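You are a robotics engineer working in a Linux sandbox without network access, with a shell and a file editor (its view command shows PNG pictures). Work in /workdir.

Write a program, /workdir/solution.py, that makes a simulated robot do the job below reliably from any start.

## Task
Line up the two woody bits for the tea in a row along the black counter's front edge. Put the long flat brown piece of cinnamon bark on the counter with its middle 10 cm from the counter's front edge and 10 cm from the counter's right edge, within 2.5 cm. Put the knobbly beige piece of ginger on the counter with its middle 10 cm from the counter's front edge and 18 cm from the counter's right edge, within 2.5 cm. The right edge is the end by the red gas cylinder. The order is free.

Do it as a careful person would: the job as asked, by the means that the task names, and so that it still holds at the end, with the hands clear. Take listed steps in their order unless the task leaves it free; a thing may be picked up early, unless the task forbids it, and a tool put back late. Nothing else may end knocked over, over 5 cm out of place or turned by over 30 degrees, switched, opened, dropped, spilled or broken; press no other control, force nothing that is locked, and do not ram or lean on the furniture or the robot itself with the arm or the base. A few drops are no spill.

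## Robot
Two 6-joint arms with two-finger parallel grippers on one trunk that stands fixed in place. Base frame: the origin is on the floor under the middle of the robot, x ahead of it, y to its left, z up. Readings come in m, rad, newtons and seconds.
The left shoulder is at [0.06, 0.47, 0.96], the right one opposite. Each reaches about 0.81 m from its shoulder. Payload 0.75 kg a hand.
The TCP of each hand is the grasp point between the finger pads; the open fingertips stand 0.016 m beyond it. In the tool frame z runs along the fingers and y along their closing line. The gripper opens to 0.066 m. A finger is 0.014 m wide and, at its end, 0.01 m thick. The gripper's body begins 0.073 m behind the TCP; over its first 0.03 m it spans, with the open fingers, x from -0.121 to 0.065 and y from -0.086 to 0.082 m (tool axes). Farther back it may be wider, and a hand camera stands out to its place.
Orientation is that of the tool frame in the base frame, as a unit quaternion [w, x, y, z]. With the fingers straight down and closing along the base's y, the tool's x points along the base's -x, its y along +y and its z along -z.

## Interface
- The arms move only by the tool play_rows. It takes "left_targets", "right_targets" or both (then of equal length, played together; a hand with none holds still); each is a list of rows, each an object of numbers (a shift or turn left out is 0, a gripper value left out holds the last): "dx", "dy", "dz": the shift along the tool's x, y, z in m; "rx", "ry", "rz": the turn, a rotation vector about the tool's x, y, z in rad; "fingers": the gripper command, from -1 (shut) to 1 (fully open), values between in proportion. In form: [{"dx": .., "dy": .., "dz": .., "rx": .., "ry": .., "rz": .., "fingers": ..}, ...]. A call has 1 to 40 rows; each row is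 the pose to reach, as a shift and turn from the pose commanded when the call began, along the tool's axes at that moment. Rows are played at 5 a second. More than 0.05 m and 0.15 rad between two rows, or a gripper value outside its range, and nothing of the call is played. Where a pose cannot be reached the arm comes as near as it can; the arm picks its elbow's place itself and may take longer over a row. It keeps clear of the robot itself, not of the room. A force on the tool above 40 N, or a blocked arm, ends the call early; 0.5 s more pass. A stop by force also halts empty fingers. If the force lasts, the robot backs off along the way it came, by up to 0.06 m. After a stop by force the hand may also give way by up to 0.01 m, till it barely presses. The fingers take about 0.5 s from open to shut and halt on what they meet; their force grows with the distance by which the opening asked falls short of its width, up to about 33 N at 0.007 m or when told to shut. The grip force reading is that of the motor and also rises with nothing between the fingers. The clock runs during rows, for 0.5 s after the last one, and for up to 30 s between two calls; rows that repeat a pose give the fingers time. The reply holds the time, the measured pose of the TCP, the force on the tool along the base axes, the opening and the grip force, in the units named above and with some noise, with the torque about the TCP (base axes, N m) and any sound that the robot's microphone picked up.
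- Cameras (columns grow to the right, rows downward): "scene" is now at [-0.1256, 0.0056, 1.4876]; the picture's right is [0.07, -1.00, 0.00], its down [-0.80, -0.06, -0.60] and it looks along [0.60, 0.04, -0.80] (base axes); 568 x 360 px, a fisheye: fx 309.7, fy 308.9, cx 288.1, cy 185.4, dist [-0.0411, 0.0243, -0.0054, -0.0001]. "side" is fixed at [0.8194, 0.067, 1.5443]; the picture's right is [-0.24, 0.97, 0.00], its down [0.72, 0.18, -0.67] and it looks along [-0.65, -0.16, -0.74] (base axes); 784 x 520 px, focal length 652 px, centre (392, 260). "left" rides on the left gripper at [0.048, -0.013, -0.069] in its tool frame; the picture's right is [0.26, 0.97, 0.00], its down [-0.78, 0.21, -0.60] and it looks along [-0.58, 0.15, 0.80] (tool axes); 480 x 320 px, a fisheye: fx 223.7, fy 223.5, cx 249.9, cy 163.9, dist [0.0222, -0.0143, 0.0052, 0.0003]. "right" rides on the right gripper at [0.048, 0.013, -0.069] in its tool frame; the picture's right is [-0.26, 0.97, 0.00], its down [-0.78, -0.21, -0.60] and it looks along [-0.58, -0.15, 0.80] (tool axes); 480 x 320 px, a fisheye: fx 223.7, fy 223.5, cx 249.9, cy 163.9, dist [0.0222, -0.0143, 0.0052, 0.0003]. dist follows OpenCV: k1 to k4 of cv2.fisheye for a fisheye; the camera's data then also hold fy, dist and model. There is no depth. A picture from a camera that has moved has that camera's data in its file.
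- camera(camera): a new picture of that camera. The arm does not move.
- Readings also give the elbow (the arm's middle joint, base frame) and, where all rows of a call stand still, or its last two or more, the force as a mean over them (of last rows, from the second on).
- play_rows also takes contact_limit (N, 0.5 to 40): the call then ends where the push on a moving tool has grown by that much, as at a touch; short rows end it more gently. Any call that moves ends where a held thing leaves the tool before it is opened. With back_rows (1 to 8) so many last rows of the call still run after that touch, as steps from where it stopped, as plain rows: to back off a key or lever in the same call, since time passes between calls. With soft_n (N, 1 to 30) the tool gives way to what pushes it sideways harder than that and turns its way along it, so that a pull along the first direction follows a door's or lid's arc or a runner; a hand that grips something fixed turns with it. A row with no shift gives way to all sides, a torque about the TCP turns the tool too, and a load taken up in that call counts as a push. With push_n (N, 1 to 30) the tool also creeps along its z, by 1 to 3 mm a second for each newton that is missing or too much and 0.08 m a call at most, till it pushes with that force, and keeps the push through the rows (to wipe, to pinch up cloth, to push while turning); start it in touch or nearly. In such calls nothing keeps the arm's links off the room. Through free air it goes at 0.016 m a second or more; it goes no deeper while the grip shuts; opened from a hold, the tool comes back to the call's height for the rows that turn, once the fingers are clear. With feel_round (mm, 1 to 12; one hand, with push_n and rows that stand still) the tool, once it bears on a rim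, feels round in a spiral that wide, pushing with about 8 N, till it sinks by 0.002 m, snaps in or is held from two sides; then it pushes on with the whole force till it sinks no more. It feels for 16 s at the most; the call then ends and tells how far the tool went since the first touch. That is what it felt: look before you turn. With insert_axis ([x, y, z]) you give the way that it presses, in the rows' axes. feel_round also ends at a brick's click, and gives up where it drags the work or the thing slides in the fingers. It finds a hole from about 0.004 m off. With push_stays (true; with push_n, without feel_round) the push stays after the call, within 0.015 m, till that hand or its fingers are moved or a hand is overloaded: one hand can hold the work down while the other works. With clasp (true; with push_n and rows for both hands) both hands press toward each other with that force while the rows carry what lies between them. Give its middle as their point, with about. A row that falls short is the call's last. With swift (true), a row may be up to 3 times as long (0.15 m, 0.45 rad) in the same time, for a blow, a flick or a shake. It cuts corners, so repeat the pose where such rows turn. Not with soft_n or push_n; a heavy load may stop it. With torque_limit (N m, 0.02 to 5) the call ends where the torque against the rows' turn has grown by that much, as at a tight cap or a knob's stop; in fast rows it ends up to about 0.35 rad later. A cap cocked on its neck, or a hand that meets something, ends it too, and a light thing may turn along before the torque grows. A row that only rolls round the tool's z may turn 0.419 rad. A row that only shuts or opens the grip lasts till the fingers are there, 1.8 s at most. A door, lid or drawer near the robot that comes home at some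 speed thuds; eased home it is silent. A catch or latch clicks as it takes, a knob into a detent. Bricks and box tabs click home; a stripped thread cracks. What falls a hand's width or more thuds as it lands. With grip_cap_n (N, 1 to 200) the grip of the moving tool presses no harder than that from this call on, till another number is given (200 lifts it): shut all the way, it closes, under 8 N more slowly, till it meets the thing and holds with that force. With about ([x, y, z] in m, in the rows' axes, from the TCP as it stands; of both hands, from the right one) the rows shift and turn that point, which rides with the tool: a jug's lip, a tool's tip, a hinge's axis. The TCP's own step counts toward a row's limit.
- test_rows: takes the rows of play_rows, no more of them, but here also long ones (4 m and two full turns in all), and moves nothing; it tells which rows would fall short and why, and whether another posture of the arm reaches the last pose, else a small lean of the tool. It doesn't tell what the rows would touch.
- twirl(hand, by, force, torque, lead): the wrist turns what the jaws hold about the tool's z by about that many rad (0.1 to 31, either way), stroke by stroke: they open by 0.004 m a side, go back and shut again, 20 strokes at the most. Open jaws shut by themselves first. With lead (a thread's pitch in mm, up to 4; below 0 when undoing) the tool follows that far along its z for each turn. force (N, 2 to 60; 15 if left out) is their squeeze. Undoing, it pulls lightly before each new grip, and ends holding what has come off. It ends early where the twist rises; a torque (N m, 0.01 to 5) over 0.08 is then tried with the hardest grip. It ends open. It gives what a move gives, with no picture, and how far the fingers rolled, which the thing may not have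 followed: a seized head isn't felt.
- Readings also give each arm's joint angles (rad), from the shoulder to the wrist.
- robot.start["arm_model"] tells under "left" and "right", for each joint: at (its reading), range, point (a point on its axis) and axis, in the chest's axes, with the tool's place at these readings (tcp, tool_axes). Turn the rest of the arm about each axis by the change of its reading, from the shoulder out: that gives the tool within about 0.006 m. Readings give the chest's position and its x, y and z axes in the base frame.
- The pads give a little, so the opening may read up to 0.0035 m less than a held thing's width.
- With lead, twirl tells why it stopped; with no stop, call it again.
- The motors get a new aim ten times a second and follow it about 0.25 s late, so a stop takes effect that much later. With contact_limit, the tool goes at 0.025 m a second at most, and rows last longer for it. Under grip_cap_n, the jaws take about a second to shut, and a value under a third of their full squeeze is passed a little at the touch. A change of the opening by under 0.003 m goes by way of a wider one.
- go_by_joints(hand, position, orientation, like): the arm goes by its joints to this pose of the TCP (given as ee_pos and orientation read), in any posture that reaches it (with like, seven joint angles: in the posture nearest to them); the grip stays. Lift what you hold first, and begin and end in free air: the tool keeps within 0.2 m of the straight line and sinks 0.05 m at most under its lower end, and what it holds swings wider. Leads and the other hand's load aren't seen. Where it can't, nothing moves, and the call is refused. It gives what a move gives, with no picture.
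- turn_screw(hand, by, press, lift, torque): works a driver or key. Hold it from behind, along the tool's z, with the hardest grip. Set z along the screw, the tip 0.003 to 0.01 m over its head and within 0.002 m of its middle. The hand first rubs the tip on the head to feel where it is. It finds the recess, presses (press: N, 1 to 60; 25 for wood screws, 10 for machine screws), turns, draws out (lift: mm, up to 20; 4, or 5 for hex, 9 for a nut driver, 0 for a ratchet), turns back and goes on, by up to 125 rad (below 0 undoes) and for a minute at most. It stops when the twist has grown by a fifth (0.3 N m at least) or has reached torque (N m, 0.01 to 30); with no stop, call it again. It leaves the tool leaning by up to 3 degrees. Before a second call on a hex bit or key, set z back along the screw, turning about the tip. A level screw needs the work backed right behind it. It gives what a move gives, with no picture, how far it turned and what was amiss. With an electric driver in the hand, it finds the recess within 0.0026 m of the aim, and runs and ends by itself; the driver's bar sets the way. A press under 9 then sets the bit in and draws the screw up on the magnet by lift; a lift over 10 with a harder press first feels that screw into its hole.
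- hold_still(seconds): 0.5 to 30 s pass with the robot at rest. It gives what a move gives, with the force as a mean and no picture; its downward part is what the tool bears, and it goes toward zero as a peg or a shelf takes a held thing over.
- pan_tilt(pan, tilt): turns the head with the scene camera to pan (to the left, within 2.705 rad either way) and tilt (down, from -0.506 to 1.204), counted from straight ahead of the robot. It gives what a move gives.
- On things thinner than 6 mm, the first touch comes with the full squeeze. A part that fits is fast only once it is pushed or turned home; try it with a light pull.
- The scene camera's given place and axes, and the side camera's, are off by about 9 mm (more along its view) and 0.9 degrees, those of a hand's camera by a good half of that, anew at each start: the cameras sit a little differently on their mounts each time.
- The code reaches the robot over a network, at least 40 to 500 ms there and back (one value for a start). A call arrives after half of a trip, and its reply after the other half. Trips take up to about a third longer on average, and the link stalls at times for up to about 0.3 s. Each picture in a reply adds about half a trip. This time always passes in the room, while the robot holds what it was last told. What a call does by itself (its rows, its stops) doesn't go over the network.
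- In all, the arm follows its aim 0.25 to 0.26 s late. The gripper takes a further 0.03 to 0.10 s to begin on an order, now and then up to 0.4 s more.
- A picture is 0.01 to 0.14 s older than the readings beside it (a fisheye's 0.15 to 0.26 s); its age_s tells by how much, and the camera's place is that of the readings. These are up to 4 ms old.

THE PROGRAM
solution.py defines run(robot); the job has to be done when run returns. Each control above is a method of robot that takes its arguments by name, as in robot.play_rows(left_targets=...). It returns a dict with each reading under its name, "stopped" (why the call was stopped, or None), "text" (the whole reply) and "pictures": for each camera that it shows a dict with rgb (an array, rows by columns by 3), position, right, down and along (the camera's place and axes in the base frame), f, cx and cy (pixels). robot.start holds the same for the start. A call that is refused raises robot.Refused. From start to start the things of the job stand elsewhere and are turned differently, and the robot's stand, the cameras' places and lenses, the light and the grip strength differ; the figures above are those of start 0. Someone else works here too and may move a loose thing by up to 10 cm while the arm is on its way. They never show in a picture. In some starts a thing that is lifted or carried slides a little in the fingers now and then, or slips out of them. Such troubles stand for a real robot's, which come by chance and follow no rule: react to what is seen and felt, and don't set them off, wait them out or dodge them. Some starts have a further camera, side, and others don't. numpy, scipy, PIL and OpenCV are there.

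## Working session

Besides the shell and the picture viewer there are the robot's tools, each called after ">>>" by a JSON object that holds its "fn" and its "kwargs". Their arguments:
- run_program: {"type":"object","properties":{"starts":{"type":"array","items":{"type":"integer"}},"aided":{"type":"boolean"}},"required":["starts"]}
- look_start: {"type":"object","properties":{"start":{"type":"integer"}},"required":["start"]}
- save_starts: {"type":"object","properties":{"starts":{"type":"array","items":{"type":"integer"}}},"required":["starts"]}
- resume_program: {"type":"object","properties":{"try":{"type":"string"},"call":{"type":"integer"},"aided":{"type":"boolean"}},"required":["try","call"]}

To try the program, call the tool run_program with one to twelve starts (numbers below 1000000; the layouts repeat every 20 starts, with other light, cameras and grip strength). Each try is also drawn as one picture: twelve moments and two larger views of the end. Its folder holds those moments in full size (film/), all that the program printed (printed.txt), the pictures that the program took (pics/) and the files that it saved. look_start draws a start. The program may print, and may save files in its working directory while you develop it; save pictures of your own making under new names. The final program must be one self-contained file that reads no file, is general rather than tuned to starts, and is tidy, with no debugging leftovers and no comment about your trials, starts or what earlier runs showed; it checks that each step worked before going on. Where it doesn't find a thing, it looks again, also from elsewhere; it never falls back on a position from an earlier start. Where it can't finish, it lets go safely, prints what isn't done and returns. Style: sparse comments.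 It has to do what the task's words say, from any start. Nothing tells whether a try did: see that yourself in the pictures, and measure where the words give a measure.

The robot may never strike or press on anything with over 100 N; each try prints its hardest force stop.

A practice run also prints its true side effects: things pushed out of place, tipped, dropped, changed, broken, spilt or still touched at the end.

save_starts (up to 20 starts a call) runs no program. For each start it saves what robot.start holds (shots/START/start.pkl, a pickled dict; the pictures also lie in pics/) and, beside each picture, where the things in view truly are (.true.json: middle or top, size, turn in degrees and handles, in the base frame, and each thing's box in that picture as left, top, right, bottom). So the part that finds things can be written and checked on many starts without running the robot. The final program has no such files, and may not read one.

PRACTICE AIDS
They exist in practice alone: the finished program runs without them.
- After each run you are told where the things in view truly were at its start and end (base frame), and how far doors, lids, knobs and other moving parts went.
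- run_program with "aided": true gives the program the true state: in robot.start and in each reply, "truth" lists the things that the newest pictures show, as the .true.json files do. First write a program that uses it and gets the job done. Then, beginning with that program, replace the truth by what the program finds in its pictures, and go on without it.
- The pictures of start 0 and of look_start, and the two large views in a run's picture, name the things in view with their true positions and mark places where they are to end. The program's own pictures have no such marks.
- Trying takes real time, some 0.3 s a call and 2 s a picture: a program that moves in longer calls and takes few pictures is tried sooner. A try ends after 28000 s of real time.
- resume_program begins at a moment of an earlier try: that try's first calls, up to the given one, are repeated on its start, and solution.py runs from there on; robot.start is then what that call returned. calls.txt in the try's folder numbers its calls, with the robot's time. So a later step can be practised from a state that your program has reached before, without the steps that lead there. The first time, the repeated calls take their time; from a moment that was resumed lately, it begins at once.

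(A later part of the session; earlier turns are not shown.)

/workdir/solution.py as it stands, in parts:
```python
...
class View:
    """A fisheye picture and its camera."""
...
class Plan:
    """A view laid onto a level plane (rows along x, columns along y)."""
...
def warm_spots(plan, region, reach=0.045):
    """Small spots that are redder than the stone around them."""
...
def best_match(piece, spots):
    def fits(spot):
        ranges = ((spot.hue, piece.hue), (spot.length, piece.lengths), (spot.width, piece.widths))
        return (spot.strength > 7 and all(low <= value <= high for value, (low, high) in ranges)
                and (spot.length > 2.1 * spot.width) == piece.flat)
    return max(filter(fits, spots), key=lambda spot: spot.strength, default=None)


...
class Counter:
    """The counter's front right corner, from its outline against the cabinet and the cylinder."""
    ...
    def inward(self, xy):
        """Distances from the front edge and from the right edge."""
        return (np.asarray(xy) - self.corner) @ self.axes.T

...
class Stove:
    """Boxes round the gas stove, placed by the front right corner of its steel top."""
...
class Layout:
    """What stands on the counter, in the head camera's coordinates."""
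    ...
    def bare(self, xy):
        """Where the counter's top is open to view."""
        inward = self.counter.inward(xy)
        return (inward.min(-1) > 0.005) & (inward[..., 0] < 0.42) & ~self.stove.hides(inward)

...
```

View /workdir/runs/020_start1015/film.png

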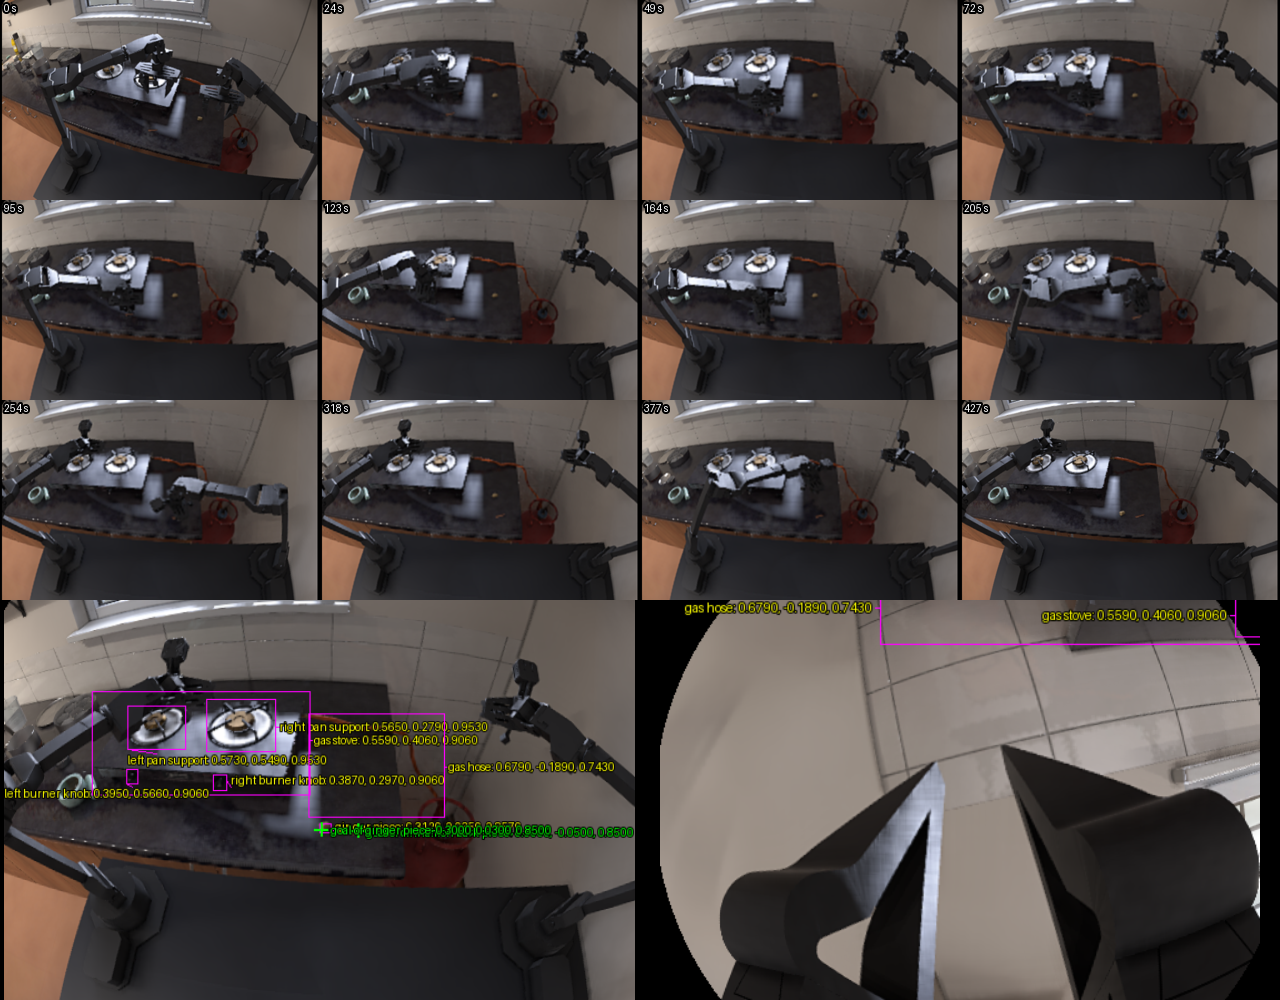

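>>> {"fn": "run_program", "kwargs": {"starts": [734201,52867,918353,260415,447126,81937,605582,379990,123464,866718,290171,555549]}}

```text
start 734201: the program ran to its end; ended at 254 s after 194 calls; force stops 0; side effects: none; picture: runs/021_start734201/film.png
truly, at the start (base frame, m): cinnamon bark piece middle [0.339, 0.185, 0.852], turned -70.0 degrees; right counter end top [0.4, -0.02, 0.85], turned -90.0 degrees; ginger piece middle [0.411, 0.021, 0.857], turned 129.0 degrees; right burner knob middle [0.387, 0.297, 0.906], turned to 0.0 degrees (shut 0.0, open 165.0); right pan support middle [0.565, 0.279, 0.953], turned -92.0 degrees; gas stove middle [0.559, 0.406, 0.906], turned -92.0 degrees; left burner knob middle [0.395, 0.567, 0.906], turned to 0.0 degrees (shut 0.0, open 165.0); gas hose middle [0.679, -0.188, 0.743]
truly, at the end (base frame, m): cinnamon bark piece middle [0.302, -0.045, 0.852], turned -70.0 degrees; right counter end top [0.4, -0.02, 0.85], turned -90.0 degrees; ginger piece middle [0.3, 0.031, 0.857], turned 141.0 degrees; right pan support middle [0.565, 0.279, 0.953], turned -92.0 degrees; right burner knob middle [0.387, 0.297, 0.906], turned to 0.0 degrees (shut 0.0, open 165.0); gas stove middle [0.559, 0.406, 0.906], turned -92.0 degrees; left pan support middle [0.573, 0.549, 0.953], turned -92.0 degrees; left burner knob middle [0.395, 0.567, 0.906], turned to 0.0 degrees (shut 0.0, open 165.0); gas hose middle [0.679, -0.188, 0.743]
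truly, parts that move: right burner knob turns from 0 (shut) to 165 (open) degrees: 0 at the start, 0 to 0 on the way, 0 at the end; left burner knob turns from 0 (shut) to 165 (open) degrees: 0 at the start, 0 to 0 on the way, 0 at the end; right pantry cupboard door turns from 0 (shut) to 108 (open) degrees: 0 at the start, 0 to 0 on the way, 0 at the end
The cinnamon lies 0.5 cm from its place.
The ginger lies 0.2 cm from its place.

start 52867: the program ran to its end; ended at 292 s after 257 calls; force stops 0; side effects: none; picture: runs/021_start52867/film.png
truly, at the start (base frame, m): cinnamon bark piece middle [0.386, 0.191, 0.852], turned -70.0 degrees; right counter end top [0.45, -0.02, 0.85], turned -90.0 degrees; ginger piece middle [0.409, -0.005, 0.857], turned -11.0 degrees; right burner knob middle [0.437, 0.297, 0.906], turned to 0.0 degrees (shut 0.0, open 165.0); right pan support middle [0.615, 0.279, 0.953], turned -92.0 degrees; gas stove middle [0.609, 0.406, 0.906], turned -92.0 degrees; left burner knob middle [0.445, 0.567, 0.906], turned to 0.0 degrees (shut 0.0, open 165.0); left pan support middle [0.623, 0.549, 0.953], turned -92.0 degrees
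truly, at the end (base frame, m): cinnamon bark piece middle [0.348, -0.05, 0.852], turned -72.0 degrees; right counter end top [0.45, -0.02, 0.85], turned -90.0 degrees; ginger piece middle [0.352, 0.029, 0.857], turned -22.0 degrees; right burner knob middle [0.437, 0.297, 0.906], turned to 0.0 degrees (shut 0.0, open 165.0); right pan support middle [0.615, 0.279, 0.953], turned -92.0 degrees; gas stove middle [0.609, 0.406, 0.906], turned -92.0 degrees; left pan support middle [0.623, 0.549, 0.953], turned -92.0 degrees; left burner knob middle [0.445, 0.567, 0.906], turned to 0.0 degrees (shut 0.0, open 165.0)
truly, parts that move: right burner knob turns from 0 (shut) to 165 (open) degrees: 0 at the start, 0 to 0 on the way, 0 at the end; left burner knob turns from 0 (shut) to 165 (open) degrees: 0 at the start, 0 to 0 on the way, 0 at the end; right pantry cupboard door turns from 0 (shut) to 108 (open) degrees: 0 at the start, 0 to 0 on the way, 0 at the end
The cinnamon lies 0.2 cm from its place.
The ginger lies 0.4 cm from its place.

start 918353: the program ran to its end; ended at 396 s after 261 calls; force stops 0; side effects: none; picture: runs/021_start918353/film.png
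truly, at the start (base frame, m): cinnamon bark piece middle [0.382, 0.177, 0.852], turned -70.0 degrees; right counter end top [0.45, -0.07, 0.85], turned -90.0 degrees; ginger piece middle [0.411, -0.058, 0.857], turned 151.0 degrees; right burner knob middle [0.437, 0.247, 0.906], turned to 0.0 degrees (shut 0.0, open 165.0); right pan support middle [0.615, 0.229, 0.953], turned -92.0 degrees; gas stove middle [0.609, 0.356, 0.906], turned -92.0 degrees; left burner knob middle [0.445, 0.516, 0.906], turned to 0.0 degrees (shut 0.0, open 165.0)
truly, at the end (base frame, m): cinnamon bark piece middle [0.349, -0.093, 0.852], turned -66.0 degrees; right counter end top [0.45, -0.07, 0.85], turned -90.0 degrees; ginger piece middle [0.356, -0.018, 0.857], turned -127.0 degrees; right burner knob middle [0.437, 0.247, 0.906], turned to 0.0 degrees (shut 0.0, open 165.0); right pan support middle [0.615, 0.229, 0.953], turned -92.0 degrees; gas stove middle [0.609, 0.356, 0.906], turned -92.0 degrees; left burner knob middle [0.445, 0.516, 0.906], turned to 0.0 degrees (shut 0.0, open 165.0); left pan support middle [0.623, 0.499, 0.953], turned -92.0 degrees; marble pestle middle [0.435, 0.689, 0.865], turned -134.0 degrees; gas hose middle [0.729, -0.239, 0.743]
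truly, parts that move: right burner knob turns from 0 (shut) to 165 (open) degrees: 0 at the start, 0 to 0 on the way, 0 at the end; left burner knob turns from 0 (shut) to 165 (open) degrees: 0 at the start, 0 to 0 on the way, 0 at the end; right pantry cupboard door turns from 0 (shut) to 108 (open) degrees: 0 at the start, 0 to 0 on the way, 0 at the end
The cinnamon lies 0.6 cm from its place.
The ginger lies 0.3 cm from its place.

start 260415: the program ran to its end; ended at 223 s after 192 calls; force stops 0; side effects: none; picture: runs/021_start260415/film.png
truly, at the start (base frame, m): cinnamon bark piece middle [0.297, 0.183, 0.852], turned -70.0 degrees; right counter end top [0.4, -0.02, 0.85], turned -90.0 degrees; ginger piece middle [0.425, -0.021, 0.857], turned -65.0 degrees; right burner knob middle [0.387, 0.297, 0.906], turned to 0.0 degrees (shut 0.0, open 165.0); right pan support middle [0.565, 0.279, 0.953], turned -92.0 degrees; gas stove middle [0.559, 0.406, 0.906], turned -92.0 degrees; left burner knob middle [0.395, 0.567, 0.906], turned to 0.0 degrees (shut 0.0, open 165.0); left pan support middle [0.573, 0.549, 0.953], turned -92.0 degrees
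truly, at the end (base frame, m): cinnamon bark piece middle [0.303, -0.05, 0.852], turned -67.0 degrees; right counter end top [0.4, -0.02, 0.85], turned -90.0 degrees; ginger piece middle [0.303, 0.029, 0.857], turned -53.0 degrees; right pan support middle [0.565, 0.279, 0.953], turned -92.0 degrees; right burner knob middle [0.387, 0.297, 0.906], turned to 0.0 degrees (shut 0.0, open 165.0); gas stove middle [0.559, 0.406, 0.906], turned -92.0 degrees; left pan support middle [0.573, 0.549, 0.953], turned -92.0 degrees; left burner knob middle [0.395, 0.567, 0.906], turned to 0.0 degrees (shut 0.0, open 165.0); gas hose middle [0.679, -0.188, 0.743]
truly, parts that move: right burner knob turns from 0 (shut) to 165 (open) degrees: 0 at the start, 0 to 0 on the way, 0 at the end; left burner knob turns from 0 (shut) to 165 (open) degrees: 0 at the start, 0 to 0 on the way, 0 at the end; right pantry cupboard door turns from 0 (shut) to 108 (open) degrees: 0 at the start, 0 to 0 on the way, 0 at the end
The cinnamon lies 0.2 cm from its place.
The ginger lies 0.3 cm from its place.

start 447126: the program ran to its end; ended at 172 s after 128 calls; force stops 0; side effects: none; picture: runs/021_start447126/film.png
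truly, at the start (base frame, m): cinnamon bark piece middle [0.271, 0.27, 0.852], turned -70.0 degrees; right counter end top [0.4, -0.02, 0.85], turned -90.0 degrees; ginger piece middle [0.382, 0.047, 0.857], turned 75.0 degrees; right burner knob middle [0.387, 0.297, 0.906], turned to 0.0 degrees (shut 0.0, open 165.0); right pan support middle [0.565, 0.279, 0.953], turned -92.0 degrees; gas stove middle [0.559, 0.406, 0.906], turned -92.0 degrees; left burner knob middle [0.395, 0.566, 0.906], turned to 0.0 degrees (shut 0.0, open 165.0); left pan support middle [0.573, 0.549, 0.953], turned -92.0 degrees
truly, at the end (base frame, m): cinnamon bark piece middle [0.302, -0.054, 0.852], turned -70.0 degrees; right counter end top [0.4, -0.02, 0.85], turned -90.0 degrees; ginger piece middle [0.299, 0.027, 0.857], turned 58.0 degrees; right pan support middle [0.565, 0.279, 0.953], turned -92.0 degrees; right burner knob middle [0.387, 0.297, 0.906], turned to 0.0 degrees (shut 0.0, open 165.0); gas stove middle [0.559, 0.406, 0.906], turned -92.0 degrees; left pan support middle [0.573, 0.549, 0.953], turned -92.0 degrees; left burner knob middle [0.395, 0.566, 0.906], turned to 0.0 degrees (shut 0.0, open 165.0); gas hose middle [0.679, -0.189, 0.743]
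truly, parts that move: right burner knob turns from 0 (shut) to 165 (open) degrees: 0 at the start, 0 to 0 on the way, 0 at the end; left burner knob turns from 0 (shut) to 165 (open) degrees: 0 at the start, 0 to 0 on the way, 0 at the end; right pantry cupboard door turns from 0 (shut) to 108 (open) degrees: 0 at the start, 0 to 0 on the way, 0 at the end
The cinnamon lies 0.4 cm from its place.
The ginger lies 0.2 cm from its place.

start 81937: the program ran to its end; ended at 155 s after 129 calls; force stops 0; side effects: none; picture: runs/021_start81937/film.png
truly, at the start (base frame, m): cinnamon bark piece middle [0.285, 0.262, 0.852], turned -70.0 degrees; right counter end top [0.4, -0.02, 0.85], turned -90.0 degrees; ginger piece middle [0.396, 0.073, 0.857], turned -68.0 degrees; right burner knob middle [0.387, 0.297, 0.906], turned to 0.0 degrees (shut 0.0, open 165.0); right pan support middle [0.565, 0.279, 0.953], turned -92.0 degrees; gas stove middle [0.559, 0.406, 0.906], turned -92.0 degrees; left burner knob middle [0.395, 0.566, 0.906], turned to 0.0 degrees (shut 0.0, open 165.0)
truly, at the end (base frame, m): cinnamon bark piece middle [0.292, -0.051, 0.852], turned -71.0 degrees; right counter end top [0.4, -0.02, 0.85], turned -90.0 degrees; ginger piece middle [0.3, 0.027, 0.857], turned -133.0 degrees; right pan support middle [0.565, 0.279, 0.953], turned -92.0 degrees; right burner knob middle [0.387, 0.297, 0.906], turned to 0.0 degrees (shut 0.0, open 165.0); gas stove middle [0.559, 0.406, 0.906], turned -92.0 degrees; left pan support middle [0.573, 0.549, 0.953], turned -92.0 degrees; left burner knob middle [0.395, 0.566, 0.906], turned to 0.0 degrees (shut 0.0, open 165.0); gas hose middle [0.679, -0.189, 0.743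]
truly, parts that move: right burner knob turns from 0 (shut) to 165 (open) degrees: 0 at the start, 0 to 0 on the way, 0 at the end; left burner knob turns from 0 (shut) to 165 (open) degrees: 0 at the start, 0 to 0 on the way, 0 at the end; right pantry cupboard door turns from 0 (shut) to 108 (open) degrees: 0 at the start, 0 to 0 on the way, 0 at the end
The cinnamon lies 0.8 cm from its place.
The ginger lies 0.3 cm from its place.

start 605582: the program ran to its end; ended at 179 s after 131 calls; force stops 0; side effects: none; picture: runs/021_start605582/film.png
truly, at the start (base frame, m): cinnamon bark piece middle [0.254, 0.24, 0.852], turned -70.0 degrees; right counter end top [0.4, -0.02, 0.85], turned -90.0 degrees; ginger piece middle [0.383, 0.055, 0.857], turned 25.0 degrees; right burner knob middle [0.387, 0.297, 0.906], turned to 0.0 degrees (shut 0.0, open 165.0); right pan support middle [0.565, 0.279, 0.953], turned -92.0 degrees; gas stove middle [0.559, 0.406, 0.906], turned -92.0 degrees; left burner knob middle [0.395, 0.566, 0.906], turned to 0.0 degrees (shut 0.0, open 165.0); left pan support middle [0.573, 0.549, 0.953], turned -92.0 degrees
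truly, at the end (base frame, m): cinnamon bark piece middle [0.306, -0.052, 0.852], turned -69.0 degrees; right counter end top [0.4, -0.02, 0.85], turned -90.0 degrees; ginger piece middle [0.306, 0.029, 0.857], turned 7.0 degrees; right pan support middle [0.565, 0.279, 0.953], turned -92.0 degrees; gas stove middle [0.559, 0.406, 0.906], turned -92.0 degrees; right burner knob middle [0.387, 0.297, 0.906], turned to 0.0 degrees (shut 0.0, open 165.0); left pan support middle [0.573, 0.549, 0.953], turned -92.0 degrees; left burner knob middle [0.395, 0.566, 0.906], turned to 0.0 degrees (shut 0.0, open 165.0); gas hose middle [0.679, -0.189, 0.743]
truly, parts that move: right burner knob turns from 0 (shut) to 165 (open) degrees: 0 at the start, 0 to 0 on the way, 0 at the end; left burner knob turns from 0 (shut) to 165 (open) degrees: 0 at the start, 0 to 0 on the way, 0 at the end; right pantry cupboard door turns from 0 (shut) to 108 (open) degrees: 0 at the start, 0 to 0 on the way, 0 at the end
The cinnamon lies 0.6 cm from its place.
The ginger lies 0.6 cm from its place.

start 379990: the program ran to its end; ended at 217 s after 190 calls; force stops 0; side effects: none; picture: runs/021_start379990/film.png
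truly, at the start (base frame, m): cinnamon bark piece middle [0.376, 0.103, 0.852], turned -70.0 degrees; right counter end top [0.45, -0.02, 0.85], turned -90.0 degrees; ginger piece middle [0.442, -0.132, 0.857], turned -88.0 degrees; right burner knob middle [0.437, 0.297, 0.906], turned to 0.0 degrees (shut 0.0, open 165.0); right pan support middle [0.615, 0.279, 0.953], turned -92.0 degrees; gas stove middle [0.609, 0.406, 0.906], turned -92.0 degrees
truly, at the end (base frame, m): cinnamon bark piece middle [0.347, -0.056, 0.852], turned -59.0 degrees; right counter end top [0.45, -0.02, 0.85], turned -90.0 degrees; ginger piece middle [0.343, 0.031, 0.857], turned -112.0 degrees; right burner knob middle [0.437, 0.297, 0.906], turned to 0.0 degrees (shut 0.0, open 165.0); right pan support middle [0.615, 0.279, 0.953], turned -92.0 degrees; gas stove middle [0.609, 0.406, 0.906], turned -92.0 degrees; left pan support middle [0.623, 0.549, 0.953], turned -92.0 degrees; left burner knob middle [0.445, 0.567, 0.906], turned to 0.0 degrees (shut 0.0, open 165.0)
truly, parts that move: right burner knob turns from 0 (shut) to 165 (open) degrees: 0 at the start, 0 to 0 on the way, 0 at the end; left burner knob turns from 0 (shut) to 165 (open) degrees: 0 at the start, 0 to 0 on the way, 0 at the end; right pantry cupboard door turns from 0 (shut) to 108 (open) degrees: 0 at the start, 0 to 0 on the way, 0 at the end; gas regulator switch turns from 0 (shut) to 90 (open) degrees: 90 at the start, 90 to 90 on the way, 90 at the end
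The cinnamon lies 0.3 cm from its place.
The ginger lies 0.6 cm from its place.

start 123464: the program ran to its end; ended at 216 s after 180 calls; force stops 0; side effects: none; picture: runs/021_start123464/film.png
truly, at the start (base frame, m): cinnamon bark piece middle [0.333, 0.077, 0.852], turned -70.0 degrees; right counter end top [0.4, -0.02, 0.85], turned -90.0 degrees; ginger piece middle [0.369, -0.104, 0.857], turned -69.0 degrees; right burner knob middle [0.387, 0.297, 0.906], turned to 0.0 degrees (shut 0.0, open 165.0); right pan support middle [0.565, 0.279, 0.953], turned -92.0 degrees; gas stove middle [0.559, 0.406, 0.906], turned -92.0 degrees; left burner knob middle [0.395, 0.567, 0.906], turned to 0.0 degrees (shut 0.0, open 165.0); gas hose middle [0.679, -0.188, 0.743]
truly, at the end (base frame, m): cinnamon bark piece middle [0.3, -0.053, 0.852], turned -66.0 degrees; right counter end top [0.4, -0.02, 0.85], turned -90.0 degrees; ginger piece middle [0.303, 0.032, 0.857], turned -97.0 degrees; right pan support middle [0.565, 0.279, 0.953], turned -92.0 degrees; right burner knob middle [0.387, 0.297, 0.906], turned to 0.0 degrees (shut 0.0, open 165.0); gas stove middle [0.559, 0.406, 0.906], turned -92.0 degrees; left pan support middle [0.573, 0.549, 0.953], turned -92.0 degrees; left burner knob middle [0.395, 0.567, 0.906], turned to 0.0 degrees (shut 0.0, open 165.0); gas hose middle [0.679, -0.188, 0.743]
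truly, parts that move: right burner knob turns from 0 (shut) to 165 (open) degrees: 0 at the start, 0 to 0 on the way, 0 at the end; left burner knob turns from 0 (shut) to 165 (open) degrees: 0 at the start, 0 to 0 on the way, 0 at the end; right pantry cupboard door turns from 0 (shut) to 108 (open) degrees: 0 at the start, 0 to 0 on the way, 0 at the end; gas regulator switch turns from 0 (shut) to 90 (open) degrees: 90 at the start, 90 to 90 on the way, 90 at the end
The cinnamon lies 0.5 cm from its place.
The ginger lies 0.2 cm from its place.

start 866718: the program ran to its end; ended at 211 s after 184 calls; force stops 0; side effects: none; picture: runs/021_start866718/film.png
truly, at the start (base frame, m): cinnamon bark piece middle [0.306, 0.12, 0.852], turned -70.0 degrees; right counter end top [0.4, -0.02, 0.85], turned -90.0 degrees; ginger piece middle [0.393, -0.068, 0.857], turned 25.0 degrees; right burner knob middle [0.387, 0.297, 0.906], turned to 0.0 degrees (shut 0.0, open 165.0); right pan support middle [0.565, 0.279, 0.953], turned -92.0 degrees
truly, at the end (base frame, m): cinnamon bark piece middle [0.299, -0.055, 0.852], turned -71.0 degrees; right counter end top [0.4, -0.02, 0.85], turned -90.0 degrees; ginger piece middle [0.302, 0.03, 0.857], turned 27.0 degrees; right pan support middle [0.565, 0.279, 0.953], turned -92.0 degrees; right burner knob middle [0.387, 0.297, 0.906], turned to 0.0 degrees (shut 0.0, open 165.0); gas stove middle [0.559, 0.406, 0.906], turned -92.0 degrees; left pan support middle [0.573, 0.549, 0.953], turned -92.0 degrees; left burner knob middle [0.395, 0.567, 0.906], turned to 0.0 degrees (shut 0.0, open 165.0); gas hose middle [0.679, -0.188, 0.743]
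truly, parts that move: right burner knob turns from 0 (shut) to 165 (open) degrees: 0 at the start, 0 to 0 on the way, 0 at the end; left burner knob turns from 0 (shut) to 165 (open) degrees: 0 at the start, 0 to 0 on the way, 0 at the end; right pantry cupboard door turns from 0 (shut) to 108 (open) degrees: 0 at the start, 0 to 0 on the way, 0 at the end; gas regulator switch turns from 0 (shut) to 90 (open) degrees: 90 at the start, 90 to 90 on the way, 90 at the end
The cinnamon lies 0.4 cm from its place.
The ginger lies 0.1 cm from its place.

start 290171: the program ran to its end; ended at 192 s after 123 calls; force stops 0; side effects: none; picture: runs/021_start290171/film.png
truly, at the start (base frame, m): cinnamon bark piece middle [0.294, 0.211, 0.852], turned -70.0 degrees; right counter end top [0.4, -0.02, 0.85], turned -90.0 degrees; ginger piece middle [0.349, -0.084, 0.857], turned -173.0 degrees; right burner knob middle [0.387, 0.297, 0.906], turned to 0.0 degrees (shut 0.0, open 165.0); right pan support middle [0.565, 0.279, 0.953], turned -92.0 degrees; gas stove middle [0.559, 0.406, 0.906], turned -92.0 degrees; left burner knob middle [0.395, 0.567, 0.906], turned to 0.0 degrees (shut 0.0, open 165.0)
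truly, at the end (base frame, m): cinnamon bark piece middle [0.297, -0.058, 0.852], turned -70.0 degrees; right counter end top [0.4, -0.02, 0.85], turned -90.0 degrees; ginger piece middle [0.301, 0.029, 0.857], turned -158.0 degrees; right pan support middle [0.565, 0.279, 0.953], turned -92.0 degrees; right burner knob middle [0.387, 0.297, 0.906], turned to 0.0 degrees (shut 0.0, open 165.0); gas stove middle [0.559, 0.406, 0.906], turned -92.0 degrees; left pan support middle [0.573, 0.549, 0.953], turned -92.0 degrees; left burner knob middle [0.395, 0.567, 0.906], turned to 0.0 degrees (shut 0.0, open 165.0); gas hose middle [0.679, -0.188, 0.743]
truly, parts that move: right burner knob turns from 0 (shut) to 165 (open) degrees: 0 at the start, 0 to 0 on the way, 0 at the end; left burner knob turns from 0 (shut) to 165 (open) degrees: 0 at the start, 0 to 0 on the way, 0 at the end; right pantry cupboard door turns from 0 (shut) to 108 (open) degrees: 0 at the start, 0 to 0 on the way, 0 at the end; gas regulator switch turns from 0 (shut) to 90 (open) degrees: 90 at the start, 90 to 90 on the way, 90 at the end
The cinnamon lies 0.4 cm from its place.
The ginger lies 0.3 cm from its place.

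start 555549: the program ran to its end; ended at 176 s after 121 calls; force stops 0; side effects: none; picture: runs/021_start555549/film.png
truly, at the start (base frame, m): cinnamon bark piece middle [0.291, 0.169, 0.852], turned -70.0 degrees; right counter end top [0.4, -0.02, 0.85], turned -90.0 degrees; ginger piece middle [0.422, -0.092, 0.857], turned -71.0 degrees; right burner knob middle [0.387, 0.297, 0.906], turned to 0.0 degrees (shut 0.0, open 165.0); right pan support middle [0.565, 0.279, 0.953], turned -92.0 degrees; gas stove middle [0.559, 0.406, 0.906], turned -92.0 degrees; left burner knob middle [0.395, 0.566, 0.906], turned to 0.0 degrees (shut 0.0, open 165.0); left pan support middle [0.573, 0.549, 0.953], turned -92.0 degrees
truly, at the end (base frame, m): cinnamon bark piece middle [0.3, -0.058, 0.852], turned -68.0 degrees; right counter end top [0.4, -0.02, 0.85], turned -90.0 degrees; ginger piece middle [0.298, 0.033, 0.857], turned -99.0 degrees; right pan support middle [0.565, 0.279, 0.953], turned -92.0 degrees; right burner knob middle [0.387, 0.297, 0.906], turned to 0.0 degrees (shut 0.0, open 165.0); gas stove middle [0.559, 0.406, 0.906], turned -92.0 degrees; left pan support middle [0.573, 0.549, 0.953], turned -92.0 degrees; left burner knob middle [0.395, 0.566, 0.906], turned to 0.0 degrees (shut 0.0, open 165.0); gas hose middle [0.679, -0.189, 0.743]
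truly, parts that move: right burner knob turns from 0 (shut) to 165 (open) degrees: 0 at the start, 0 to 0 on the way, 0 at the end; left burner knob turns from 0 (shut) to 165 (open) degrees: 0 at the start, 0 to 0 on the way, 0 at the end; right pantry cupboard door turns from 0 (shut) to 108 (open) degrees: 0 at the start, 0 to 0 on the way, 0 at the end; gas regulator switch turns from 0 (shut) to 90 (open) degrees: 90 at the start, 90 to 90 on the way, 90 at the end
The cinnamon lies 0.5 cm from its place.
The ginger lies 0.6 cm from its place.
```

```bash
cd /workdir; head -3 runs/019_start1002/calls.txt | cut -c1-200; grep -n -i "stop\|grip_cap\|pan_tilt" runs/019_start1002/calls.txt | cut -c1-200; grep -l "looking again\|Not done" runs/019_*/printed.txt runs/02[01]_*/printed.txt; cmp solution.py runs/021_start555549/solution.py && echo same
```

```text
1 2.6 s play_rows
2 4.1 s play_rows
3 4.2 s camera
7:7 9.6 s pan_tilt
64:64 76.2 s pan_tilt
127:127 147.1 s pan_tilt
175:175 201.1 s pan_tilt
234:234 268.1 s pan_tilt
runs/019_start1002/printed.txt
same
```

```bash
cd /workdir; ls runs/019_start1002/pics | grep png | tr '\n' ' '; python3 - <<'E'
import glob, json, numpy as np, sys
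from PIL import Image
sys.dont_write_bytecode=True
import solution as S
for f in sorted(glob.glob('runs/019_start1002/pics/*scene.png'))[1:]:
    d=json.load(open(f[:-4]+'.json')); d['rgb']=np.array(Image.open(f).convert('RGB'))
    try:
        v=S.View(d); c=S.Counter(v); L=S.Layout(c,S.Stove(v,c)); out=[]
        for p in S.PIECES:
            pl=S.Plan(v,c.corner-0.05,c.corner+(0.48,0.7),S.COUNTER_Z+p.seen_at,0.0015)
            s=S.best_match(p,S.warm_spots(pl,L.bare(pl.xy))); out.append((p.name, None if s is None else np.round(c.inward(s.xy),3)))
        print(f[-20:],out)
    except Exception as e: print(f,repr(e))
E
```

```text
000_left.png 000_right.png 000_scene.png 000_side.png 003_right.png 007_left.png 010_scene.png 015_left.png 017_left.png 019_left.png 023_left.png 026_left.png 042_left.png 078_scene.png 083_right.png 085_right.png 087_right.png 091_right.png 094_right.png 112_right.png 151_scene.png 156_left.png 158_left.png 160_left.png 163_left.png 167_left.png 187_left.png 204_scene.png 208_left.png 211_left.png 213_left.png 216_left.png 219_left.png 235_left.png 268_scene.png 2/pics/010_scene.png [('cinnamon', array([0.052, 0.396])), ('ginger', array([0.189, 0.207]))]
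2/pics/078_scene.png [('cinnamon', array([0.079, 0.156])), ('ginger', array([0.188, 0.206]))]
2/pics/151_scene.png [('cinnamon', array([0.102, 0.101])), ('ginger', array([0.188, 0.206]))]
2/pics/204_scene.png [('cinnamon', array([0.102, 0.102])), ('ginger', array([0.137, 0.23 ]))]
2/pics/268_scene.png [('cinnamon', array([0.102, 0.102])), ('ginger', array([0.101, 0.18 ]))]
```

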